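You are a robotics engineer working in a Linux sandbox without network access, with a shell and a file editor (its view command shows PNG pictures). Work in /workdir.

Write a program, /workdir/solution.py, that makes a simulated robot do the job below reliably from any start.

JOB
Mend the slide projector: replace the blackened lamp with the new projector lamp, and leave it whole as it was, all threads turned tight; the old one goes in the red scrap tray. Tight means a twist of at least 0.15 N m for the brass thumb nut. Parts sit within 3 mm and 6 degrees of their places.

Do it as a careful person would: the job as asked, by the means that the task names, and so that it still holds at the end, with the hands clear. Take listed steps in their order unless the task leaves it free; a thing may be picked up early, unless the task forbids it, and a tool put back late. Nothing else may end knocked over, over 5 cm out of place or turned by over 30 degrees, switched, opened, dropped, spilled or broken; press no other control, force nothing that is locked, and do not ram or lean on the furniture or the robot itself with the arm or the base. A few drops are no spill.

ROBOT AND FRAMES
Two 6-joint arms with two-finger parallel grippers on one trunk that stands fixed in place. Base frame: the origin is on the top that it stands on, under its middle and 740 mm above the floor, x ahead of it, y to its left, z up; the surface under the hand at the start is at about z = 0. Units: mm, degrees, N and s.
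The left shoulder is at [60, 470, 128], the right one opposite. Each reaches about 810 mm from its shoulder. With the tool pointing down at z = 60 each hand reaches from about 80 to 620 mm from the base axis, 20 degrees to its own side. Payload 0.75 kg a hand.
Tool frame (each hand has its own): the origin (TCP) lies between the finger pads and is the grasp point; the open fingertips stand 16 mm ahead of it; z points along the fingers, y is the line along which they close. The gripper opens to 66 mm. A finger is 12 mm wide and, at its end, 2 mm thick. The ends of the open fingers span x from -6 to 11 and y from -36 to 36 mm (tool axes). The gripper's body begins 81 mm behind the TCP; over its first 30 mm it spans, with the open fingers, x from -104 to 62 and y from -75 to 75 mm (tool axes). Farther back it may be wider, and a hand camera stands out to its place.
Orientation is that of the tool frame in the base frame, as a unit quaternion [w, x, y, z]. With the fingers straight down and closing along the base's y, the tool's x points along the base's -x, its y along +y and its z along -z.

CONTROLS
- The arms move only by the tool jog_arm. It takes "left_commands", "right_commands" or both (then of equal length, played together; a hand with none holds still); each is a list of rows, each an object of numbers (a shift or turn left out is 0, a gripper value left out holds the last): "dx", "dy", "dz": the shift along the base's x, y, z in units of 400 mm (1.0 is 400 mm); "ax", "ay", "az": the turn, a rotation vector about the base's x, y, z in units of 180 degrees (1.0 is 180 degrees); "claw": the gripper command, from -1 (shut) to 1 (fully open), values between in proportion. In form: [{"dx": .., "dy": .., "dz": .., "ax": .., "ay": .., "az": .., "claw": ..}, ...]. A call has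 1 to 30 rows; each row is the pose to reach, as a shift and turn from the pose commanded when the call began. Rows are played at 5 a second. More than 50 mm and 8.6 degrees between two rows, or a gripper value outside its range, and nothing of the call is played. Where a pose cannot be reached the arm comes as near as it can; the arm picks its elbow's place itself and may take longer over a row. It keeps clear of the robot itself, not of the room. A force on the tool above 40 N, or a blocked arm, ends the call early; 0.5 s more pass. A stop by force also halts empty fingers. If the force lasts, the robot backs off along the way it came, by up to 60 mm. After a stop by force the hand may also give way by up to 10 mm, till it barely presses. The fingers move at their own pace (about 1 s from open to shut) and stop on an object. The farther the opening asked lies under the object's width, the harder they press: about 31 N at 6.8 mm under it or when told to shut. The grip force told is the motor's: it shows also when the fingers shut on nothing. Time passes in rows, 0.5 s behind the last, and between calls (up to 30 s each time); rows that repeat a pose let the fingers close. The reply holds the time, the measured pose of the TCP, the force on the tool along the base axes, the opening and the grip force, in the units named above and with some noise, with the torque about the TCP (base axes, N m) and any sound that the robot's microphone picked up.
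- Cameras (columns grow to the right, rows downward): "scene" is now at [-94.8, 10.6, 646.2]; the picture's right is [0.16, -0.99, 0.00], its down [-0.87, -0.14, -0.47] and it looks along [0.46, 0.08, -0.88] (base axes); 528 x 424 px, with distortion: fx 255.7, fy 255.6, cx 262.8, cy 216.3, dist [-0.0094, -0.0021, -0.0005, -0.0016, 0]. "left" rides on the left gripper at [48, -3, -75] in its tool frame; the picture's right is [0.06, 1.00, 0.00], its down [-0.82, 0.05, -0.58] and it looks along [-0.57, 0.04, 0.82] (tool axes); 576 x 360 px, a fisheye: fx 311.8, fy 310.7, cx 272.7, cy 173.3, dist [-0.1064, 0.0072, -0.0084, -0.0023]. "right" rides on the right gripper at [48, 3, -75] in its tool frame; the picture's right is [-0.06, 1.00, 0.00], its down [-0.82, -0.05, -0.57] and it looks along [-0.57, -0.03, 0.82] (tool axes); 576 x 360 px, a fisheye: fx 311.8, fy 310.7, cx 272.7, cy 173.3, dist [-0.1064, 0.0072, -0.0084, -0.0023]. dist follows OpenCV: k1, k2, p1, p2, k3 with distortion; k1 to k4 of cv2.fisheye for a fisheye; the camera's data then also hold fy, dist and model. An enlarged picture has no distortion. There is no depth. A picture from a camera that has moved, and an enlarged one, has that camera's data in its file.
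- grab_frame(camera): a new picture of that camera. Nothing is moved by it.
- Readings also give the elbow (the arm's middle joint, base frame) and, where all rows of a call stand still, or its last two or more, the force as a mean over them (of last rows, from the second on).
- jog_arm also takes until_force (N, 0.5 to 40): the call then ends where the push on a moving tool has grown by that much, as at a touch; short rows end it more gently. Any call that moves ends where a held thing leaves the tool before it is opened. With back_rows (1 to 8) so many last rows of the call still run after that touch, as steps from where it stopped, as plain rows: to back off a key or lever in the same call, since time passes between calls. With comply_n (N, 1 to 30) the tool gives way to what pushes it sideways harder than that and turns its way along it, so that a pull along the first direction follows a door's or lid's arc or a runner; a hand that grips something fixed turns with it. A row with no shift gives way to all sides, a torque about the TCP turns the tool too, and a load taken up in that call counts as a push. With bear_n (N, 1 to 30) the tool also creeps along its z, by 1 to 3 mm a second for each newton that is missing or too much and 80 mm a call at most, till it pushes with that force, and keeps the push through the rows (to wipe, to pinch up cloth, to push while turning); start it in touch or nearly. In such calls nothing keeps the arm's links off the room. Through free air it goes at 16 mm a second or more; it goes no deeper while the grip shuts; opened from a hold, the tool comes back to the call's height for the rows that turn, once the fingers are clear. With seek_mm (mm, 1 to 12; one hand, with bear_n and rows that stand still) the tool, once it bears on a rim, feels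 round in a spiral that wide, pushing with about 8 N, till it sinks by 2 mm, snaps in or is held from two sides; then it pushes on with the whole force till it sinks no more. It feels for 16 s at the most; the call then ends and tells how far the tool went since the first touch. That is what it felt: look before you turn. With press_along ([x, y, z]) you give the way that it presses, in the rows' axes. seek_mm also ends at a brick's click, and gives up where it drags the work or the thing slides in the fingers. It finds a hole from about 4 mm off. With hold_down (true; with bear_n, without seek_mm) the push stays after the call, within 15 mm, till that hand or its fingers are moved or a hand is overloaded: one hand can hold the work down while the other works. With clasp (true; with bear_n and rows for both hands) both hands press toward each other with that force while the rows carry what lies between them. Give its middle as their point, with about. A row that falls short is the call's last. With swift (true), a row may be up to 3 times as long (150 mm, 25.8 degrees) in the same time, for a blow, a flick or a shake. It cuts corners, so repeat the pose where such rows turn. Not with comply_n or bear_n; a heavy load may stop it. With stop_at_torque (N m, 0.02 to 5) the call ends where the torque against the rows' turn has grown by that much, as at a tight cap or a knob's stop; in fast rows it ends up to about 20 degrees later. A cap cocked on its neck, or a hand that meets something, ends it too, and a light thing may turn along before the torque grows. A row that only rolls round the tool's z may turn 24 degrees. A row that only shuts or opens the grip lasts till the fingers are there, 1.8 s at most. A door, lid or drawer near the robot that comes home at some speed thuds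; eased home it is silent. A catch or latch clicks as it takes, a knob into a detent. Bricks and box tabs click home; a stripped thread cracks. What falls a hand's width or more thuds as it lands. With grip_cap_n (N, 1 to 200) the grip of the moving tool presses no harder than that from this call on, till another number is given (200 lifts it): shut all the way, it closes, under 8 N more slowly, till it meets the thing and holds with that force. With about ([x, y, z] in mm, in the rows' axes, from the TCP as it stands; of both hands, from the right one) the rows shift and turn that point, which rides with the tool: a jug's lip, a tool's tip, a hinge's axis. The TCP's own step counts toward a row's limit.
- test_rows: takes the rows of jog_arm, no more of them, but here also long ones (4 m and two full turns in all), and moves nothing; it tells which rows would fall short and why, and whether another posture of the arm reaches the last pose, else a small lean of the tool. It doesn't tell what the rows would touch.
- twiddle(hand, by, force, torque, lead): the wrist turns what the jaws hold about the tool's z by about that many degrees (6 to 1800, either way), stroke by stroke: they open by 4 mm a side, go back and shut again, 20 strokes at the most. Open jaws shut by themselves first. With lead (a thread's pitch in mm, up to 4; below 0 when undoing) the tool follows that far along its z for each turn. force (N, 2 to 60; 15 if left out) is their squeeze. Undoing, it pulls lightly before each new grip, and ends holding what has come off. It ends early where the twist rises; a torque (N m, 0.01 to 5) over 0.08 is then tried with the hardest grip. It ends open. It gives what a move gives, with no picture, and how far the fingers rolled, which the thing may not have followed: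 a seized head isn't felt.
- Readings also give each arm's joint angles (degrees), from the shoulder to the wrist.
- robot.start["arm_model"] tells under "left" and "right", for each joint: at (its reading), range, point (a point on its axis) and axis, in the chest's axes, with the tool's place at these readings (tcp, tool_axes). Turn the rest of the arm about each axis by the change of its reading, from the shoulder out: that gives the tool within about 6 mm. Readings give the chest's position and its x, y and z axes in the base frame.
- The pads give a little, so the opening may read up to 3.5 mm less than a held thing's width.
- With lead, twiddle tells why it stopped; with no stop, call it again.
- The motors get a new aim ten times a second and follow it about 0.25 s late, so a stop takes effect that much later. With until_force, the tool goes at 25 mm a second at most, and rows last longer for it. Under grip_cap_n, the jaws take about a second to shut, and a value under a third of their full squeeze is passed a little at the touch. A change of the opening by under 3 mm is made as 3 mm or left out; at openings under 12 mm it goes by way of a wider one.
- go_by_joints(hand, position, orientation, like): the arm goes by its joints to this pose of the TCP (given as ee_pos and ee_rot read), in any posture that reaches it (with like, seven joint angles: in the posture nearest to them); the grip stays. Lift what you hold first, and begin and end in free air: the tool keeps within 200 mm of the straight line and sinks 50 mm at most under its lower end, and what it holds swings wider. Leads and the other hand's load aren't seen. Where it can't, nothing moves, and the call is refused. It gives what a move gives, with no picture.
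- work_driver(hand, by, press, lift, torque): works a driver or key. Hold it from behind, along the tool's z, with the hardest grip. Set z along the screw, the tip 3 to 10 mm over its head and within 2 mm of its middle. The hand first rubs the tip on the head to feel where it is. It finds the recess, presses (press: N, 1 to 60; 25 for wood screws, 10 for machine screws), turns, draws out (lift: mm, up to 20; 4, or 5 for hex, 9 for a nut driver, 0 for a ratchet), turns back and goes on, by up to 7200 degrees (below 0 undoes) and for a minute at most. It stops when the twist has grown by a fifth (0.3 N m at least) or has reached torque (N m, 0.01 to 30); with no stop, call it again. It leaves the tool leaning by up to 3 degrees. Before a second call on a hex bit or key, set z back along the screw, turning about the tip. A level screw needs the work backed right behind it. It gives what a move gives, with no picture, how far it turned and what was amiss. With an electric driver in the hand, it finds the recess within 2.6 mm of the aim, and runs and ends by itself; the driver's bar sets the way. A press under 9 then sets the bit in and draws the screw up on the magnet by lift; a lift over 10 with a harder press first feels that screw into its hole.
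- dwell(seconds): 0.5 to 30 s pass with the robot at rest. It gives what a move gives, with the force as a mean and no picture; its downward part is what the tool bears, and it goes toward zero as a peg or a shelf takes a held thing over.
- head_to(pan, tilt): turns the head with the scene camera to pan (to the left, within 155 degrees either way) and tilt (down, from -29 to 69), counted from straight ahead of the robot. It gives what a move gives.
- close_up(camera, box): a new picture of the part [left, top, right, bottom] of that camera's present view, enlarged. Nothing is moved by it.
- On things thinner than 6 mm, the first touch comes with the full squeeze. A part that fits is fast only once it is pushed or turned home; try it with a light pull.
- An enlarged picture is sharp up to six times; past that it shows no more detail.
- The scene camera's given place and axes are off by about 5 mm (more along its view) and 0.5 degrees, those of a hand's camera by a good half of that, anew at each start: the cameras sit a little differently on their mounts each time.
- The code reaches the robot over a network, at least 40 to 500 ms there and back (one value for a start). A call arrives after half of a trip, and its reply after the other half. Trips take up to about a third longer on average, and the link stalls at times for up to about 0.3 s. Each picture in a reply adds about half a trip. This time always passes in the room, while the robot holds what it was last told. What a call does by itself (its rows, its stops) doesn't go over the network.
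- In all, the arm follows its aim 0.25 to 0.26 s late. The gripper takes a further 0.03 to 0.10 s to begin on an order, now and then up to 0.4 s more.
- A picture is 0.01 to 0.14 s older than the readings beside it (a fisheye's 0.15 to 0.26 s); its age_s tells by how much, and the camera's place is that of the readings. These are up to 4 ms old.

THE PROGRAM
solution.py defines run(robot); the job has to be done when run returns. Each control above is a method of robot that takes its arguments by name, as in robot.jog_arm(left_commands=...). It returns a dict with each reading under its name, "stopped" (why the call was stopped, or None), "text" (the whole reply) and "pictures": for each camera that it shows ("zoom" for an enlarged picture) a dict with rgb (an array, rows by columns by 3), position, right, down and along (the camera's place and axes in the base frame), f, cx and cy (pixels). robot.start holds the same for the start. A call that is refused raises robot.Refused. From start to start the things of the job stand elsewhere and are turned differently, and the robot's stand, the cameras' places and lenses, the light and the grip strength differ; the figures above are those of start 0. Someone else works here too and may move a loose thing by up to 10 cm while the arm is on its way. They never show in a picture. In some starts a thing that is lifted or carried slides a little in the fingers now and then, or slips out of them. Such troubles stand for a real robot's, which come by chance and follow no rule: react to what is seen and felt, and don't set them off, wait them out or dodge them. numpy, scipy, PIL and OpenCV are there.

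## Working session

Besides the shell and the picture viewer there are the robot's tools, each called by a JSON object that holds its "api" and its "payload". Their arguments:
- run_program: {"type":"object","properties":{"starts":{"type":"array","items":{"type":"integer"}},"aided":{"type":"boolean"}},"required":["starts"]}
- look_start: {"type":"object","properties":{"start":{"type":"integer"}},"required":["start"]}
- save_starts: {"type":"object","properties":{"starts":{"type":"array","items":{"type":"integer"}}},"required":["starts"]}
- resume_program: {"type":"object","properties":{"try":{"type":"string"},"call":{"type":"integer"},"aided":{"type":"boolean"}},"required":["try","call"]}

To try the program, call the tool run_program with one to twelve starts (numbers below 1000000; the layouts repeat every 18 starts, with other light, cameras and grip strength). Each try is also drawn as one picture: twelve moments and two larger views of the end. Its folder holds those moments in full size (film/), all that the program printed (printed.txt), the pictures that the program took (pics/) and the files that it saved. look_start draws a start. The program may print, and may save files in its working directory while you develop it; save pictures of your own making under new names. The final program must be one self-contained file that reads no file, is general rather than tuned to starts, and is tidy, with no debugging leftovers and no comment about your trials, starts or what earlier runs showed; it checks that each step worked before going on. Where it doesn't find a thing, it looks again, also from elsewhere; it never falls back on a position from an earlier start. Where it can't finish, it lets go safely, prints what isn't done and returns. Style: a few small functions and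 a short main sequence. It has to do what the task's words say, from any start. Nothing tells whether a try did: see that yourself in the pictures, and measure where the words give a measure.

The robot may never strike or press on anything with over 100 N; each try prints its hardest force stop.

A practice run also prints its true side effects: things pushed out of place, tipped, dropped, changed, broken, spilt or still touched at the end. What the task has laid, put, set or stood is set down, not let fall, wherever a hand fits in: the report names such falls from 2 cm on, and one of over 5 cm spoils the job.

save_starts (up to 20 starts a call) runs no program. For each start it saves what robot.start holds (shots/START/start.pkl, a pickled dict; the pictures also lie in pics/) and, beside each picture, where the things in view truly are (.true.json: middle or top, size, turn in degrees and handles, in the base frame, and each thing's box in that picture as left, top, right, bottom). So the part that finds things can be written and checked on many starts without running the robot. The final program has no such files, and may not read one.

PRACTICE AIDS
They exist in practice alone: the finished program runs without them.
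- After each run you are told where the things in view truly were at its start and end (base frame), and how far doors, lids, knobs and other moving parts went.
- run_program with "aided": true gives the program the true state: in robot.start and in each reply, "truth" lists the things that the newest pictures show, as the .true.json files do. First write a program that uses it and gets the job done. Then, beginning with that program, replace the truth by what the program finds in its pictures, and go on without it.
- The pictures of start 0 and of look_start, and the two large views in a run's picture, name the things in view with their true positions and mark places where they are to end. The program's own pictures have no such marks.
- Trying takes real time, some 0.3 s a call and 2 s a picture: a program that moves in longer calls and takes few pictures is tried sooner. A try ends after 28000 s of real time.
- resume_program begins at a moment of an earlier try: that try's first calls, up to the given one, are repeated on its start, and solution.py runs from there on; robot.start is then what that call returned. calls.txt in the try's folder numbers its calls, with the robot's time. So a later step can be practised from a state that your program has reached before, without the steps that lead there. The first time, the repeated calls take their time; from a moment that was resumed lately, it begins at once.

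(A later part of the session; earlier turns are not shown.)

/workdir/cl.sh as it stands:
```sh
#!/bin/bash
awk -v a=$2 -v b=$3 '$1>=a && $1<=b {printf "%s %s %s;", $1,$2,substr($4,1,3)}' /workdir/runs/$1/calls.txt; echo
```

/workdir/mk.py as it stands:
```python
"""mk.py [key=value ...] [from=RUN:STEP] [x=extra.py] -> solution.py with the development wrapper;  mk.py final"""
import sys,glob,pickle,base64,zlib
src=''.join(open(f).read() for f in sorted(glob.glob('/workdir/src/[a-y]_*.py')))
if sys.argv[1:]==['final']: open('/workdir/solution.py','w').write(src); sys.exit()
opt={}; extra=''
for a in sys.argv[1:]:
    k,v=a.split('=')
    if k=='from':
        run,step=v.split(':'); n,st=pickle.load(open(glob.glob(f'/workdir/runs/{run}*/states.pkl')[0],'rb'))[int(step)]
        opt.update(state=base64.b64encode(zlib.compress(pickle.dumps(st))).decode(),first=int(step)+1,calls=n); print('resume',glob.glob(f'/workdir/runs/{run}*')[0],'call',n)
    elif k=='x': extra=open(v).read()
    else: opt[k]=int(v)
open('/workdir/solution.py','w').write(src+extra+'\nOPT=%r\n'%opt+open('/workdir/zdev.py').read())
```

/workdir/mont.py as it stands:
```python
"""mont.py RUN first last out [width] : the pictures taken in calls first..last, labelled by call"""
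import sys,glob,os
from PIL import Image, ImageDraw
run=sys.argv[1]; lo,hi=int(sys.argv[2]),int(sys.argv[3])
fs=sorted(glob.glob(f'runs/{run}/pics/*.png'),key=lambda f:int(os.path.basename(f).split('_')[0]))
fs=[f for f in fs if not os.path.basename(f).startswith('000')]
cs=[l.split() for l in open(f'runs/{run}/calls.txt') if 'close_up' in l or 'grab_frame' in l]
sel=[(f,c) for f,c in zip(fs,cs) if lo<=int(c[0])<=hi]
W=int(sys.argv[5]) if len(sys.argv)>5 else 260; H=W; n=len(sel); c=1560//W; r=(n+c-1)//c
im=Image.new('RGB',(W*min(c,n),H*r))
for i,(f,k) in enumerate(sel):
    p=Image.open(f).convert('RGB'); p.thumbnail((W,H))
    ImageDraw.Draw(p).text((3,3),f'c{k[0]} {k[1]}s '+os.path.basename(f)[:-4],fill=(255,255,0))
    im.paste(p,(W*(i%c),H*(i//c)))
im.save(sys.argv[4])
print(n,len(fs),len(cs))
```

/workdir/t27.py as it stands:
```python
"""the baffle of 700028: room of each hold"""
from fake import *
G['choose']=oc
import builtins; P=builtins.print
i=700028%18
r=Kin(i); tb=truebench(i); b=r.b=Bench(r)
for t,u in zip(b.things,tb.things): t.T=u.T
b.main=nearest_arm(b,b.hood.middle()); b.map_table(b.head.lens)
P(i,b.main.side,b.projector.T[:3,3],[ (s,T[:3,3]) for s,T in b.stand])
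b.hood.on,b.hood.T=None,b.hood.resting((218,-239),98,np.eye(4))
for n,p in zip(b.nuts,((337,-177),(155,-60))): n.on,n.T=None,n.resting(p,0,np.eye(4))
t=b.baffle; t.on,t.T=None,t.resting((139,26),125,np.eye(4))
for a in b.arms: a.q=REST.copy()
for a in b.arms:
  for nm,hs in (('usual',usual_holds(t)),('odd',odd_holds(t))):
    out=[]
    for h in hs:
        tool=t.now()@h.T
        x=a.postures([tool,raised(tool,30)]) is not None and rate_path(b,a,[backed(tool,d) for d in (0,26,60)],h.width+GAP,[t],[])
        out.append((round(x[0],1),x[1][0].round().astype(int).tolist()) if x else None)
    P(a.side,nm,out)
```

{"api": "resume_program", "payload": {"try": "runs/069_start700028", "call": 687, "aided": true}}

```text
start 700028: the program ran to its end; ended at 1183 s after 207 calls; force stops 0; side effects: none; picture: runs/070_start700028/film.png
truly, at the start (base frame, mm): slide projector middle [291.0, 11.0, 87.0], turned 102.0 degrees; lamp hood middle [304.0, -54.0, 107.0], turned 102.0 degrees; new projector lamp middle [316.0, 172.0, 16.0], turned -130.0 degrees; brass thumb nut middle [341.0, -46.0, 178.0], turned 102.0 degrees; brass thumb nut middle [267.0, -61.0, 178.0], turned 102.0 degrees; scrap top [40.0, -166.0, 4.0], turned 72.0 degrees; spare lamp parts board middle [442.0, 297.0, 11.0], turned 18.0 degrees; red scrap tray middle [40.0, -166.0, 15.0], turned 72.0 degrees
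truly, at the end (base frame, mm): slide projector middle [292.0, 11.0, 87.0], turned 102.0 degrees; lamp hood middle [304.0, -53.0, 107.0], turned 102.0 degrees; new projector lamp middle [305.0, -54.0, 79.0], turned -123.0 degrees; brass thumb nut middle [342.0, -46.0, 178.0], turned 144.0 degrees; brass thumb nut middle [268.0, -61.0, 178.0], turned 174.0 degrees; blackened lamp middle [37.0, -168.0, 20.0], turned -30.0 degrees; scrap top [41.0, -166.0, 4.0], turned 72.0 degrees; red scrap tray middle [41.0, -166.0, 15.0], turned 72.0 degrees; spare lamp parts board middle [442.0, 297.0, 11.0], turned 18.0 degrees
truly, parts that move: toaster browning dial turns from 0 (shut) to 250 (open) degrees: 100 at the start, 100 to 100 on the way, 100 at the end; toaster cancel button slides from 0 (shut) to 2 (open) mm: -0 at the start, -0 to -0 on the way, -0 at the end; toaster lever slides from 0 (shut) to 76 (open) mm: -0 at the start, -0 to -0 on the way, -0 at the end
Done.
```

```bash
cd /workdir && cp final_068.py solution.py; grep "CURVE\|STEP\|PRINT" runs/070*/log.txt | sed 's/CURVE //' | tr '\n' ';' | cut -c1-5000
```

```text
===== STEP 13 curve ['thumb nut'] t 0 cpu 1;idle [np.float64(0.02), np.float64(0.06), np.float64(0.06)] [np.float64(-0.05), np.float64(-0.07), np.float64(-0.02)] (129.0, 178.0);-5 -0.42 j6 34 w 19.8 (130.0, 178.0);-5 -0.4 j6 40 w 19.8 (134.0, 178.0);-5 -0.28 j6 45 w 19.8 (139.0, 178.0);-5 -0.24 j6 50 w 19.8 (144.0, 178.0);-5 -0.12 j6 55 w 19.8 (149.0, 178.0);-5 -0.11 j6 60 w 19.8 (154.0, 178.0);-5 -0.16 j6 65 w 19.8 (159.0, 178.0);-5 -0.03 j6 70 w 19.8 (164.0, 178.0);-5 -0.12 j6 75 w 19.8 (169.0, 178.0);-5 -0.09 j6 80 w 19.8 (174.0, 178.0);-15 -0.09 j6 95 w 19.8 (-171.0, 178.0);-15 -0.11 j6 110 w 19.8 (-156.0, 178.0);10 0.11 j6 101 w 19.8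 (-165.0, 178.0);10 0.08 j6 91 w 19.8 (-175.0, 178.0);10 0.11 j6 81 w 19.8 (175.0, 178.0);10 0.09 j6 71 w 19.8 (165.0, 178.0);5 0.11 j6 66 w 19.8 (160.0, 178.0);5 0.11 j6 61 w 19.8 (155.0, 178.0);5 0.18 j6 56 w 19.8 (150.0, 178.0);5 0.2 j6 51 w 19.8 (145.0, 178.0);5 0.25 j6 46 w 19.8 (140.0, 178.0);5 0.4 j6 41 w 19.8 (136.0, 178.0);5 0.4 j6 36 w 19.8 (133.0, 178.0);5 0.33 j6 31 w 19.8 (132.0, 178.0);5 0.49 j6 26 w 19.8 (130.0, 178.0);5 0.35 j6 21 w 19.8 (129.0, 178.0);5 0.3 j6 16 w 19.6 (129.0, 178.0);5 0.43 j6 11 w 19.6 (128.0, 178.0);5 0.38 j6 6 w 19.6 (128.0, 178.0);5 0.51 j6 1 w 19.8 (127.0, 178.0);-5 -0.36 j6 4 w 19.6 (128.0, 178.0);-5 -0.31 j6 10 w 19.5 (128.0, 178.0);-5 -0.41 j6 14 w 19.5 (129.0, 178.0);-5 -0.33 j6 19 w 19.5 (134.0, 178.0);-5 -0.25 j6 24 w 19.5 (139.0, 178.0);-5 -0.19 j6 29 w 19.5 (143.0, 178.0);-5 -0.14 j6 35 w 19.5 (149.0, 178.0);-5 -0.12 j6 40 w 19.5 (154.0, 178.0);-5 -0.08 j6 45 w 19.5 (159.0, 178.0);-5 -0.08 j6 50 w 19.5 (164.0, 178.0);-5 -0.11 j6 55 w 19.5 (169.0, 178.0);-5 -0.11 j6 60 w 19.5 (174.0, 178.0);===== STEP 14 curve ['thumb nut'] t 1096.9 cpu 2;idle [np.float64(0.04), np.float64(0.09), np.float64(0.09)] [np.float64(-0.09), np.float64(-0.06), np.float64(-0.07)] (87.0, 178.0);-5 -0.22 j6 34 w 20.2 (87.0, 178.0);-5 -0.19 j6 39 w 19.9 (87.0, 178.0);-5 -0.33 j6 43 w 19.8 (88.0, 178.0);-5 -0.32 j6 48 w 19.8 (92.0, 178.0);-5 -0.22 j6 54 w 19.8 (97.0, 178.0);-5 -0.2 j6 58 w 19.8 (102.0, 178.0);-5 -0.16 j6 64 w 19.8 (107.0, 178.0);-5 -0.09 j6 69 w 19.8 (112.0, 178.0);-5 -0.11 j6 74 w 19.8 (117.0, 178.0);-5 -0.12 j6 79 w 19.8 (122.0, 178.0);-15 -0.11 j6 94 w 19.8 (137.0, 178.0);-15 -0.08 j6 109 w 19.8 (152.0, 178.0);10 0.1 j6 100 w 19.8 (143.0, 178.0);10 0.12 j6 89 w 19.8 (133.0, 178.0);10 0.1 j6 80 w 19.8 (123.0, 178.0);10 0.12 j6 70 w 19.8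 (113.0, 178.0);5 0.15 j6 65 w 19.8 (108.0, 178.0);5 0.2 j6 60 w 19.8 (103.0, 178.0);5 0.25 j6 55 w 19.8 (99.0, 178.0);5 0.46 j6 50 w 19.8 (94.0, 178.0);5 0.39 j6 46 w 19.8 (90.0, 178.0);5 0.38 j6 40 w 19.9 (89.0, 178.0);5 0.31 j6 35 w 19.9 (88.0, 178.0);5 0.27 j6 30 w 19.8 (88.0, 178.0);5 0.35 j6 25 w 19.8 (88.0, 178.0);5 0.43 j6 20 w 19.6 (87.0, 178.0);5 0.38 j6 15 w 19.8 (87.0, 178.0);5 0.43 j6 10 w 19.8 (86.0, 178.0);5 0.26 j6 5 w 19.8 (86.0, 178.0);5 0.34 j6 1 w 19.6 (86.0, 178.0);-5 -0.38 j6 3 w 19.6 (89.0, 178.0);-5 -0.33 j6 9 w 19.6 (94.0, 178.0);-5 -0.25 j6 14 w 19.6 (99.0, 178.0);-5 -0.24 j6 19 w 19.6 (104.0, 178.0);-5 -0.16 j6 24 w 19.6 (109.0, 178.0);-5 -0.13 j6 29 w 19.6 (114.0, 178.0);-5 -0.09 j6 34 w 19.6 (119.0, 178.0);-5 -0.11 j6 39 w 19.6 (124.0, 178.0);-5 -0.11 j6 44 w 19.6 (129.0, 178.0);-5 -0.1 j6 49 w 19.6 (134.0, 178.0);-5 -0.08 j6 54 w 19.6 (139.0, 178.0);-5 -0.05 j6 59 w 19.6 (144.0, 178.0);PRINT Done. ;
```

```bash
cd /workdir && python3 mk.py final && python3 unused.py && awk 'length>120' solution.py && cp solution.py final_071.py && rm -rf src_071 && cp -r src src_071 && sed -i 's/t.on,t.T=None,t.resting((139,26),125,np.eye(4))/t.on,t.T=None,raised(t.resting((139,26),125,np.eye(4)),-6)/' t27.py && timeout 60 python3 t27.py | cut -c1-200 && timeout 100 python3 fake.py pics/b.png 8 2>&1 | tail -3
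```

```text
default never changed throw_out can_wait
245 functions
8 right [304. -53.   0.] [(<dev.Shape object at 0x7f4a43e8c830>, array([0., 0., 0.])), (<dev.Shape object at 0x7f4a43fca580>, array([ 60., 470., 128.])), (<dev.Shape object at 0x7f4a43fca580>, array([
left usual [(1.2, [80, 28, 93, 0, 59, -155]), (1.2, [80, 28, 92, 0, 60, 25]), (0.9, [78, 35, 81, 5, 75, -159]), (0.9, [82, 22, 103, -8, 44, 33]), (1.5, [83, 22, 104, -8, 44, -147]), (1.5, [78, 36, 80,
left odd [(1.1, [79, 31, 87, 3, 67, -157]), (1.1, [81, 25, 98, -3, 52, 28]), (1.3, [81, 24, 99, -3, 51, -152]), (1.3, [79, 32, 86, 3, 68, 23]), None, (-9.8, [90, 16, 124, -78, 22, 105]), (-12.0, [90, 
right usual [(1.2, [-81, 37, 76, 0, 67, 44]), (1.2, [-81, 36, 77, 0, 66, -136]), (0.9, [-77, 32, 87, -11, 54, 53]), (0.9, [-84, 43, 65, 8, 81, -141]), (1.5, [-84, 44, 64, 8, 81, 39]), (1.5, [-77, 31, 
right odd [(1.1, [-79, 34, 82, -5, 60, 48]), (1.1, [-82, 40, 72, 4, 73, -139]), (1.3, [-83, 40, 70, 4, 74, 41]), (1.3, [-79, 34, 83, -5, 60, -132]), (-9.9, [-68, 28, 104, -58, 40, 101]), None, None, (
8 right ok calls 328 swings 71 t 13 []
```

{"api": "run_program", "payload": {"starts": [700036,700037,700038,700039,700040,700041,700042,700043,700044,700045,700046,700047]}}

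```text
start 700036: the program ran to its end; ended at 1174 s after 733 calls; force stops 0; side effects: none; picture: runs/071_start700036/film.png
truly, at the start (base frame, mm): slide projector middle [199.0, -66.0, 87.0], turned -49.0 degrees; lamp hood middle [155.0, -16.0, 107.0], turned -49.0 degrees; new projector lamp middle [103.0, -280.0, 24.0], turned -77.0 degrees; brass thumb nut middle [127.0, -41.0, 178.0], turned -49.0 degrees; brass thumb nut middle [184.0, 9.0, 178.0], turned -49.0 degrees; scrap top [51.0, 254.0, 4.0], turned -85.0 degrees; projector leaflet middle [389.0, 338.0, 133.0], turned -93.0 degrees; spare lamp parts board middle [111.0, -311.0, 11.0], turned -114.0 degrees; typewriter 1 key middle [385.0, 822.0, 78.0], slid to -0.0 (shut 0.0, open 10.0)
truly, at the end (base frame, mm): slide projector middle [199.0, -66.0, 87.0], turned -49.0 degrees; lamp hood middle [155.0, -16.0, 106.0], turned -49.0 degrees; brass thumb nut middle [127.0, -41.0, 178.0], turned -13.0 degrees; brass thumb nut middle [184.0, 9.0, 178.0], turned -6.0 degrees; blackened lamp middle [51.0, 250.0, 20.0], turned 5.0 degrees; scrap top [51.0, 253.0, 4.0], turned -85.0 degrees; projector leaflet middle [389.0, 338.0, 133.0], turned -93.0 degrees; spare lamp parts board middle [111.0, -311.0, 11.0], turned -114.0 degrees
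truly, parts that move: typewriter 1 key slides from 0 (shut) to 10 (open) mm: -0 at the start, -0 to -0 on the way, -0 at the end
Done.

start 700037: the program ran to its end; ended at 1107 s after 846 calls; force stops 0; side effects: none; picture: runs/071_start700037/film.png
truly, at the start (base frame, mm): slide projector middle [160.0, 110.0, 87.0], turned -81.0 degrees; lamp hood middle [150.0, 176.0, 107.0], turned -81.0 degrees; new projector lamp middle [177.0, -152.0, 16.0], turned -74.0 degrees; brass thumb nut middle [112.0, 170.0, 178.0], turned -81.0 degrees; brass thumb nut middle [187.0, 181.0, 178.0], turned -81.0 degrees; scrap top [226.0, 348.0, 4.0], turned -114.0 degrees; red scrap tray middle [226.0, 348.0, 15.0], turned -114.0 degrees; spare lamp parts board middle [233.0, -308.0, 11.0], turned -79.0 degrees; projector leaflet middle [550.0, 386.0, 133.0], turned -98.0 degrees
truly, at the end (base frame, mm): slide projector middle [160.0, 111.0, 87.0], turned -81.0 degrees; lamp hood middle [150.0, 175.0, 106.0], turned -81.0 degrees; brass thumb nut middle [112.0, 170.0, 178.0], turned -27.0 degrees; brass thumb nut middle [187.0, 182.0, 178.0], turned -41.0 degrees; blackened lamp middle [222.0, 336.0, 20.0], turned 137.0 degrees; scrap top [226.0, 348.0, 4.0], turned -114.0 degrees; red scrap tray middle [226.0, 348.0, 15.0], turned -114.0 degrees; projector leaflet middle [550.0, 386.0, 133.0], turned -98.0 degrees; spare lamp parts board middle [233.0, -308.0, 11.0], turned -79.0 degrees
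truly, parts that move: toaster browning dial turns from 0 (shut) to 250 (open) degrees: 100 at the start, 100 to 100 on the way, 100 at the end; toaster cancel button slides from 0 (shut) to 2 (open) mm: -0 at the start, -0 to -0 on the way, -0 at the end; typewriter Q key slides from 0 (shut) to 10 (open) mm: -0 at the start, -0 to -0 on the way, -0 at the end
Trouble: the thumb nut is not where it should be
Trouble: the chimney is not where it should be
Done.

start 700038: the program ran to its end; ended at 904 s after 639 calls; force stops 0; side effects: none; picture: runs/071_start700038/film.png
truly, at the start (base frame, mm): slide projector middle [149.0, 99.0, 87.0], turned -87.0 degrees; lamp hood middle [146.0, 164.0, 107.0], turned -87.0 degrees; new projector lamp middle [234.0, -230.0, 24.0], turned -48.0 degrees; brass thumb nut middle [108.0, 163.0, 178.0], turned -87.0 degrees; brass thumb nut middle [184.0, 166.0, 178.0], turned -87.0 degrees; scrap top [260.0, 330.0, 4.0], turned -104.0 degrees; red scrap tray middle [260.0, 330.0, 15.0], turned -104.0 degrees; projector leaflet middle [563.0, 394.0, 133.0], turned -96.0 degrees; spare lamp parts board middle [268.0, -240.0, 11.0], turned -69.0 degrees
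truly, at the end (base frame, mm): slide projector middle [149.0, 98.0, 87.0], turned -87.0 degrees; lamp hood middle [146.0, 165.0, 106.0], turned -87.0 degrees; new projector lamp middle [146.0, 164.0, 79.0], turned -18.0 degrees; brass thumb nut middle [108.0, 162.0, 178.0], turned -45.0 degrees; brass thumb nut middle [184.0, 166.0, 178.0], turned -48.0 degrees; blackened lamp middle [253.0, 330.0, 20.0], turned 152.0 degrees; scrap top [260.0, 329.0, 4.0], turned -104.0 degrees; red scrap tray middle [260.0, 329.0, 15.0], turned -104.0 degrees; projector leaflet middle [563.0, 394.0, 133.0], turned -96.0 degrees; spare lamp parts board middle [268.0, -240.0, 11.0], turned -69.0 degrees
truly, parts that move: toaster browning dial turns from 0 (shut) to 250 (open) degrees: 100 at the start, 100 to 100 on the way, 100 at the end; toaster cancel button slides from 0 (shut) to 2 (open) mm: -0 at the start, -0 to -0 on the way, -0 at the end
Trouble: the thumb nut is not where it should be
Done.

start 700039: the program ran to its end; ended at 1146 s after 648 calls; force stops 0; side effects: none; picture: runs/071_start700039/film.png
truly, at the start (base frame, mm): slide projector middle [185.0, 13.0, 87.0], turned -84.0 degrees; lamp hood middle [179.0, 79.0, 107.0], turned -84.0 degrees; new projector lamp middle [196.0, -228.0, 24.0], turned -127.0 degrees; brass thumb nut middle [141.0, 75.0, 178.0], turned -84.0 degrees; brass thumb nut middle [217.0, 83.0, 178.0], turned -84.0 degrees; scrap top [173.0, 290.0, 4.0], turned -111.0 degrees; red scrap tray middle [173.0, 290.0, 15.0], turned -111.0 degrees; projector leaflet middle [555.0, 399.0, 133.0], turned -96.0 degrees; spare lamp parts board middle [169.0, -263.0, 11.0], turned -74.0 degrees
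truly, at the end (base frame, mm): slide projector middle [185.0, 13.0, 87.0], turned -84.0 degrees; lamp hood middle [179.0, 78.0, 106.0], turned -84.0 degrees; new projector lamp middle [179.0, 79.0, 79.0], turned -4.0 degrees; brass thumb nut middle [141.0, 75.0, 178.0], turned -39.0 degrees; brass thumb nut middle [217.0, 83.0, 178.0], turned -43.0 degrees; blackened lamp middle [163.0, 299.0, 20.0], turned 145.0 degrees; scrap top [173.0, 290.0, 4.0], turned -111.0 degrees; projector leaflet middle [555.0, 399.0, 133.0], turned -96.0 degrees; red scrap tray middle [173.0, 290.0, 15.0], turned -111.0 degrees; spare lamp parts board middle [169.0, -263.0, 11.0], turned -74.0 degrees
truly, parts that move: toaster browning dial turns from 0 (shut) to 250 (open) degrees: 100 at the start, 100 to 100 on the way, 100 at the end
Done.

start 700040: the program ran to its end; ended at 959 s after 684 calls; force stops 0; side effects: none; picture: runs/071_start700040/film.png
truly, at the start (base frame, mm): slide projector middle [246.0, 37.0, 87.0], turned -114.0 degrees; lamp hood middle [273.0, 97.0, 107.0], turned -114.0 degrees; new projector lamp middle [270.0, -278.0, 24.0], turned 91.0 degrees; brass thumb nut middle [239.0, 113.0, 178.0], turned -114.0 degrees; brass thumb nut middle [308.0, 81.0, 178.0], turned -114.0 degrees; scrap top [223.0, 345.0, 4.0], turned -68.0 degrees; red scrap tray middle [223.0, 345.0, 15.0], turned -68.0 degrees; spare lamp parts board middle [233.0, -244.0, 11.0], turned -77.0 degrees; projector leaflet middle [543.0, 413.0, 133.0], turned -89.0 degrees
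truly, at the end (base frame, mm): slide projector middle [246.0, 37.0, 87.0], turned -114.0 degrees; lamp hood middle [274.0, 96.0, 106.0], turned -115.0 degrees; new projector lamp middle [273.0, 97.0, 79.0], turned -34.0 degrees; brass thumb nut middle [239.0, 113.0, 178.0], turned -76.0 degrees; brass thumb nut middle [308.0, 81.0, 178.0], turned -95.0 degrees; blackened lamp middle [227.0, 353.0, 20.0], turned -22.0 degrees; scrap top [223.0, 345.0, 4.0], turned -68.0 degrees; red scrap tray middle [223.0, 345.0, 15.0], turned -68.0 degrees; projector leaflet middle [543.0, 413.0, 133.0], turned -89.0 degrees; spare lamp parts board middle [233.0, -244.0, 11.0], turned -77.0 degrees
truly, parts that move: toaster browning dial turns from 0 (shut) to 250 (open) degrees: 100 at the start, 100 to 100 on the way, 100 at the end; toaster lever slides from 0 (shut) to 76 (open) mm: -0 at the start, -0 to -0 on the way, -0 at the end
Trouble: the fingers met something at the heat baffle
Done.

start 700041: the program ran to its end; ended at 1060 s after 682 calls; force stops 0; side effects: none; picture: runs/071_start700041/film.png
truly, at the start (base frame, mm): slide projector middle [161.0, 0.0, 87.0], turned -79.0 degrees; lamp hood middle [149.0, 65.0, 107.0], turned -79.0 degrees; new projector lamp middle [92.0, -307.0, 24.0], turned -164.0 degrees; brass thumb nut middle [111.0, 58.0, 178.0], turned -79.0 degrees; brass thumb nut middle [186.0, 72.0, 178.0], turned -79.0 degrees; scrap top [69.0, 252.0, 4.0], turned -116.0 degrees; projector leaflet middle [406.0, 361.0, 133.0], turned -88.0 degrees; red scrap tray middle [69.0, 252.0, 15.0], turned -116.0 degrees; spare lamp parts board middle [118.0, -281.0, 11.0], turned -102.0 degrees
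truly, at the end (base frame, mm): slide projector middle [161.0, 0.0, 87.0], turned -79.0 degrees; lamp hood middle [148.0, 65.0, 106.0], turned -79.0 degrees; brass thumb nut middle [111.0, 58.0, 178.0], turned -73.0 degrees; brass thumb nut middle [186.0, 72.0, 178.0], turned -36.0 degrees; blackened lamp middle [61.0, 264.0, 20.0], turned -55.0 degrees; scrap top [70.0, 252.0, 4.0], turned -116.0 degrees; projector leaflet middle [406.0, 361.0, 133.0], turned -88.0 degrees; spare lamp parts board middle [118.0, -281.0, 11.0], turned -102.0 degrees
Done.

start 700042: the program ran to its end; ended at 1009 s after 719 calls; force stops 0; side effects: none; picture: runs/071_start700042/film.png
truly, at the start (base frame, mm): slide projector middle [184.0, 91.0, 87.0], turned 38.0 degrees; lamp hood middle [132.0, 50.0, 107.0], turned 38.0 degrees; new projector lamp middle [353.0, 182.0, 24.0], turned 56.0 degrees; brass thumb nut middle [156.0, 21.0, 178.0], turned 38.0 degrees; brass thumb nut middle [109.0, 80.0, 178.0], turned 38.0 degrees; scrap top [-4.0, -202.0, 4.0], turned 49.0 degrees; spare lamp parts board middle [352.0, 226.0, 11.0], turned 33.0 degrees
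truly, at the end (base frame, mm): slide projector middle [184.0, 91.0, 87.0], turned 38.0 degrees; lamp hood middle [132.0, 50.0, 106.0], turned 38.0 degrees; new projector lamp middle [133.0, 50.0, 79.0], turned 159.0 degrees; brass thumb nut middle [156.0, 20.0, 178.0], turned 86.0 degrees; brass thumb nut middle [109.0, 80.0, 178.0], turned 80.0 degrees; blackened lamp middle [-5.0, -199.0, 20.0], turned 141.0 degrees; scrap top [-5.0, -201.0, 4.0], turned 49.0 degrees; spare lamp parts board middle [352.0, 226.0, 11.0], turned 33.0 degrees
Done.

start 700043: the program ran to its end; ended at 1330 s after 828 calls; force stops 0; side effects: none; picture: runs/071_start700043/film.png
truly, at the start (base frame, mm): slide projector middle [229.0, 52.0, 87.0], turned -129.0 degrees; lamp hood middle [270.0, 104.0, 107.0], turned -129.0 degrees; new projector lamp middle [174.0, -249.0, 22.0], turned -133.0 degrees; brass thumb nut middle [241.0, 127.0, 178.0], turned -129.0 degrees; brass thumb nut middle [300.0, 80.0, 178.0], turned -129.0 degrees; scrap top [154.0, 310.0, 4.0], turned -72.0 degrees; red scrap tray middle [154.0, 310.0, 15.0], turned -72.0 degrees; projector leaflet middle [497.0, 395.0, 133.0], turned -87.0 degrees; spare lamp parts board middle [226.0, -279.0, 11.0], turned -96.0 degrees
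truly, at the end (base frame, mm): slide projector middle [229.0, 52.0, 87.0], turned -129.0 degrees; lamp hood middle [271.0, 104.0, 106.0], turned -129.0 degrees; brass thumb nut middle [240.0, 127.0, 178.0], turned -152.0 degrees; brass thumb nut middle [300.0, 80.0, 178.0], turned -32.0 degrees; blackened lamp middle [162.0, 299.0, 20.0], turned -13.0 degrees; scrap top [154.0, 310.0, 4.0], turned -72.0 degrees; projector leaflet middle [497.0, 395.0, 133.0], turned -87.0 degrees; red scrap tray middle [154.0, 310.0, 15.0], turned -72.0 degrees; spare lamp parts board middle [226.0, -279.0, 11.0], turned -96.0 degrees
truly, parts that move: toaster browning dial turns from 0 (shut) to 250 (open) degrees: 100 at the start, 100 to 100 on the way, 100 at the end; toaster cancel button slides from 0 (shut) to 2 (open) mm: -0 at the start, -0 to -0 on the way, -0 at the end
Trouble: there is no room to take the thumb nut
Done.

start 700044: the program ran to its end; ended at 1078 s after 729 calls; force stops 0; side effects: none; picture: runs/071_start700044/film.png
truly, at the start (base frame, mm): slide projector middle [221.0, -26.0, 87.0], turned -120.0 degrees; lamp hood middle [254.0, 31.0, 107.0], turned -120.0 degrees; new projector lamp middle [275.0, -318.0, 24.0], turned 139.0 degrees; brass thumb nut middle [222.0, 50.0, 178.0], turned -120.0 degrees; brass thumb nut middle [287.0, 12.0, 178.0], turned -120.0 degrees; scrap top [203.0, 387.0, 4.0], turned -119.0 degrees; spare lamp parts board middle [243.0, -279.0, 11.0], turned -103.0 degrees; red scrap tray middle [203.0, 387.0, 15.0], turned -119.0 degrees
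truly, at the end (base frame, mm): slide projector middle [221.0, -26.0, 87.0], turned -120.0 degrees; lamp hood middle [255.0, 30.0, 106.0], turned -120.0 degrees; new projector lamp middle [254.0, 31.0, 79.0], turned -64.0 degrees; brass thumb nut middle [222.0, 50.0, 178.0], turned -84.0 degrees; brass thumb nut middle [287.0, 12.0, 178.0], turned -94.0 degrees; blackened lamp middle [203.0, 388.0, 20.0], turned -14.0 degrees; scrap top [203.0, 387.0, 4.0], turned -119.0 degrees; red scrap tray middle [203.0, 387.0, 15.0], turned -119.0 degrees; projector leaflet middle [540.0, 409.0, 133.0], turned -90.0 degrees; spare lamp parts board middle [242.0, -278.0, 11.0], turned -104.0 degrees
truly, parts that move: toaster browning dial turns from 0 (shut) to 250 (open) degrees: 100 at the start, 100 to 100 on the way, 100 at the end; toaster lever slides from 0 (shut) to 76 (open) mm: -0 at the start, -0 to -0 on the way, -0 at the end
Done.

start 700045: the program ran to its end; ended at 1209 s after 707 calls; force stops 0; side effects: none; picture: runs/071_start700045/film.png
truly, at the start (base frame, mm): slide projector middle [258.0, 19.0, 87.0], turned -130.0 degrees; lamp hood middle [300.0, 70.0, 107.0], turned -130.0 degrees; new projector lamp middle [165.0, -312.0, 24.0], turned 67.0 degrees; brass thumb nut middle [270.0, 94.0, 178.0], turned -130.0 degrees; brass thumb nut middle [329.0, 46.0, 178.0], turned -130.0 degrees; scrap top [105.0, 289.0, 4.0], turned -129.0 degrees; red scrap tray middle [105.0, 289.0, 15.0], turned -129.0 degrees; spare lamp parts board middle [145.0, -270.0, 11.0], turned -101.0 degrees; projector leaflet middle [469.0, 402.0, 133.0], turned -95.0 degrees
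truly, at the end (base frame, mm): slide projector middle [258.0, 19.0, 87.0], turned -130.0 degrees; lamp chimney middle [300.0, 69.0, 84.0], turned -129.0 degrees; copper heat baffle middle [299.0, 71.0, 147.0], turned -129.0 degrees; lamp hood middle [299.0, 70.0, 106.0], turned -129.0 degrees; new projector lamp middle [300.0, 70.0, 79.0], turned -54.0 degrees; brass thumb nut middle [270.0, 94.0, 178.0], turned -103.0 degrees; brass thumb nut middle [329.0, 46.0, 178.0], turned -89.0 degrees; blackened lamp middle [110.0, 281.0, 20.0], turned -54.0 degrees; scrap top [105.0, 289.0, 4.0], turned -129.0 degrees; projector leaflet middle [469.0, 402.0, 133.0], turned -95.0 degrees; spare lamp parts board middle [145.0, -270.0, 11.0], turned -102.0 degrees; red scrap tray middle [105.0, 289.0, 15.0], turned -129.0 degrees
Done.

start 700046: the program ran to its end; ended at 1193 s after 710 calls; force stops 0; side effects: none; picture: runs/071_start700046/film.png
truly, at the start (base frame, mm): slide projector middle [291.0, 11.0, 87.0], turned 102.0 degrees; lamp hood middle [304.0, -53.0, 107.0], turned 102.0 degrees; new projector lamp middle [316.0, 172.0, 16.0], turned -130.0 degrees; brass thumb nut middle [341.0, -46.0, 178.0], turned 102.0 degrees; brass thumb nut middle [267.0, -61.0, 178.0], turned 102.0 degrees; scrap top [41.0, -166.0, 4.0], turned 72.0 degrees; red scrap tray middle [41.0, -166.0, 15.0], turned 72.0 degrees; spare lamp parts board middle [442.0, 297.0, 11.0], turned 18.0 degrees
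truly, at the end (base frame, mm): slide projector middle [291.0, 11.0, 87.0], turned 102.0 degrees; lamp hood middle [304.0, -52.0, 106.0], turned 102.0 degrees; new projector lamp middle [304.0, -53.0, 79.0], turned -123.0 degrees; brass thumb nut middle [342.0, -46.0, 178.0], turned 141.0 degrees; brass thumb nut middle [267.0, -61.0, 178.0], turned 142.0 degrees; blackened lamp middle [50.0, -173.0, 20.0], turned 150.0 degrees; scrap top [41.0, -166.0, 4.0], turned 73.0 degrees; spare lamp parts board middle [442.0, 297.0, 11.0], turned 18.0 degrees
truly, parts that move: toaster browning dial turns from 0 (shut) to 250 (open) degrees: 100 at the start, 100 to 100 on the way, 100 at the end; toaster cancel button slides from 0 (shut) to 2 (open) mm: -0 at the start, -0 to -0 on the way, -0 at the end
Done.

start 700047: the program ran to its end; ended at 845 s after 685 calls; force stops 0; side effects: none; picture: runs/071_start700047/film.png
truly, at the start (base frame, mm): slide projector middle [215.0, 179.0, 87.0], turned 9.0 degrees; lamp hood middle [150.0, 168.0, 107.0], turned 9.0 degrees; new projector lamp middle [489.0, 305.0, 24.0], turned -119.0 degrees; brass thumb nut middle [156.0, 130.0, 178.0], turned 9.0 degrees; brass thumb nut middle [144.0, 205.0, 178.0], turned 9.0 degrees; scrap top [25.0, -204.0, 4.0], turned 26.0 degrees; spare lamp parts board middle [483.0, 269.0, 11.0], turned 55.0 degrees
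truly, at the end (base frame, mm): slide projector middle [215.0, 179.0, 87.0], turned 9.0 degrees; lamp chimney middle [149.0, 168.0, 84.0], turned 14.0 degrees; copper heat baffle middle [-28.0, 205.0, 9.0], turned 20.0 degrees; lamp hood middle [316.0, 463.0, 73.0], turned 81.0 degrees; new projector lamp middle [150.0, 168.0, 79.0], turned 69.0 degrees; brass thumb nut middle [258.0, 341.0, 16.0], turned 124.0 degrees; brass thumb nut middle [160.0, 42.0, 16.0], turned -56.0 degrees; blackened lamp middle [27.0, -201.0, 20.0], turned 117.0 degrees; scrap top [25.0, -203.0, 4.0], turned 26.0 degrees; spare lamp parts board middle [483.0, 269.0, 11.0], turned 55.0 degrees
truly, parts that move: toaster browning dial turns from 0 (shut) to 250 (open) degrees: 100 at the start, 100 to 100 on the way, 100 at the end
Trouble: the heat baffle is not where it should be
Trouble: there is no room to take the heat baffle
Trouble: there is no room to take the heat baffle
Trouble: the heat baffle is not where it should be
Trouble: the heat baffle does not get into the hand
Trouble: the heat baffle does not get into the hand
Trouble: the heat baffle does not get into the hand
Trouble: the heat baffle does not get into the hand
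Not done: fit the heat baffle, fit the hood, fit the thumb nut, fit the thumb nut, scrap the old lamp, draw back
```

```bash
cd /workdir; python3 mont.py 071_start700047 420 690 pics/a.png 195; ./cl.sh 071_start700047 425 690 | cut -c1-3600
```

```text
74 143 143
425 581.4 go_;426 581.5 clo;427 587.5 jog;428 588.3 go_;429 588.4 clo;430 593.9 jog;431 594.0 clo;432 595.1 jog;433 596.3 jog;434 597.3 jog;435 598.1 jog;436 599.1 jog;437 600.6 jog;438 601.6 jog;439 602.6 jog;440 603.6 jog;441 604.4 jog;442 605.9 jog;443 607.5 jog;444 607.8 clo;445 609.0 jog;446 610.1 go_;447 611.7 go_;448 611.8 clo;449 612.8 jog;450 614.1 jog;451 614.2 clo;452 615.1 jog;453 616.0 jog;454 616.8 jog;455 617.6 jog;456 618.4 jog;457 619.4 jog;458 620.2 jog;459 621.0 jog;460 621.9 jog;461 622.7 jog;462 624.1 jog;463 624.9 jog;464 626.3 jog;465 627.5 jog;466 627.6 clo;467 630.1 jog;468 630.9 go_;469 636.1 jog;470 636.9 go_;471 640.6 jog;472 641.4 go_;473 641.5 clo;474 644.2 jog;475 644.3 clo;476 645.3 jog;477 646.1 jog;478 646.9 jog;479 648.1 jog;480 649.3 jog;481 650.1 jog;482 653.0 jog;483 653.0 clo;484 654.1 jog;485 655.2 jog;486 656.0 jog;487 657.0 jog;488 657.8 jog;489 658.9 jog;490 659.7 jog;491 660.7 jog;492 661.7 jog;493 662.5 jog;494 663.9 jog;495 665.5 jog;496 665.6 clo;497 667.6 jog;498 668.8 go_;499 670.2 go_;500 670.4 clo;501 671.3 jog;502 672.5 jog;503 672.6 clo;504 672.8 clo;505 674.2 gra;506 674.5 clo;507 677.6 jog;508 678.8 jog;509 679.8 jog;510 680.8 jog;511 681.8 jog;512 682.8 jog;513 683.6 jog;514 684.4 jog;515 686.1 go_;516 690.4 go_;517 691.8 go_;518 691.9 clo;519 693.6 jog;520 695.2 go_;521 695.3 clo;522 696.7 jog;523 697.7 jog;524 698.7 jog;525 699.8 jog;526 700.8 jog;527 701.8 jog;528 702.6 jog;529 703.4 jog;530 705.3 go_;531 705.4 clo;532 706.7 go_;533 706.8 clo;534 708.1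 go_;535 708.2 clo;536 709.8 jog;537 711.4 go_;538 711.5 clo;539 712.8 jog;540 714.0 jog;541 714.2 clo;542 715.1 jog;543 716.1 jog;544 716.9 jog;545 717.7 jog;546 718.9 jog;547 719.8 jog;548 721.6 jog;549 722.4 jog;550 723.2 jog;551 724.4 jog;552 724.5 clo;553 738.9 jog;554 739.7 jog;555 740.7 jog;556 741.5 jog;557 742.3 jog;558 743.1 jog;559 743.9 jog;560 744.7 jog;561 745.9 jog;562 748.3 go_;563 748.4 gra;564 748.6 clo;565 754.2 go_;566 754.3 clo;567 755.5 go_;568 755.6 clo;569 756.9 go_;570 757.0 clo;571 758.3 go_;572 758.4 clo;573 759.6 go_;574 759.7 clo;575 761.0 go_;576 761.1 clo;577 762.4 go_;578 762.5 clo;579 763.8 go_;580 763.9 clo;581 765.2 go_;582 765.3 clo;583 766.6 go_;584 766.7 clo;585 768.0 go_;586 768.1 clo;587 769.4 go_;588 769.4 clo;589 770.6 jog;590 771.6 jog;591 772.6 jog;592 773.6 jog;593 774.6 jog;594 775.6 jog;595 776.5 jog;596 777.3 jog;597 778.6 go_;598 778.7 clo;599 780.0 go_;600 780.1 clo;601 781.4 go_;602 781.5 clo;603 782.8 go_;604 782.9 clo;605 784.2 go_;606 784.3 clo;607 785.6 go_;608 785.7 clo;609 787.0 go_;610 787.1 clo;611 788.4 go_;612 788.5 clo;613 789.8 go_;614 789.9 clo;615 791.2 go_;616 791.3 clo;617 792.5 go_;618 792.6 clo;619 793.9 go_;620 794.0 clo;621 795.1 jog;622 796.1 jog;623 797.1 jog;624 798.1 jog;625 799.1 jog;626 800.0 jog;627 800.8 jog;628 801.7 jog;629 803.1 go_;630 803.2 clo;631 804.5 go_;632 804.6 clo;633 805.9 go_;634 806.0 clo;635 807.2 go_;636 807.3 clo;637 808.6 go_;638 808.7 clo;639 810.0 go_;640 810.1 clo;641 811.3 go_;642 811.4 clo;643 812.7 go_;644 812.8 clo;645 814.1 go_;646 814.2 clo;647 815.4 go_;648 815.5 clo;649 816.8 go_;650 816.9 clo;651 818.2 go_;652 818.3 clo;653 819.4 jog;654 820.4 jog;655 821.4 jog;656 822.5 jog;657 823.4 jog;658 824.5 jog;659 825.3 jog;660 826.1 jog;661 827.4 go_;662 827.5 clo;663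 828.8 go_;664 828.9 clo;665 830.2 go_;666 830.3 clo;667 831.6 go_;668 831.7 clo;669 833.0 go_;670 833.1 clo;671 834.4 go_;672 834.5 clo;673 835.7 go_;674 835.9 clo;675 837.1 go_;676 837.2 clo;677 838.5 go_;678 838.6 clo;679 839.9 go_;680 840.0 clo;681 841.2 go_;68
```

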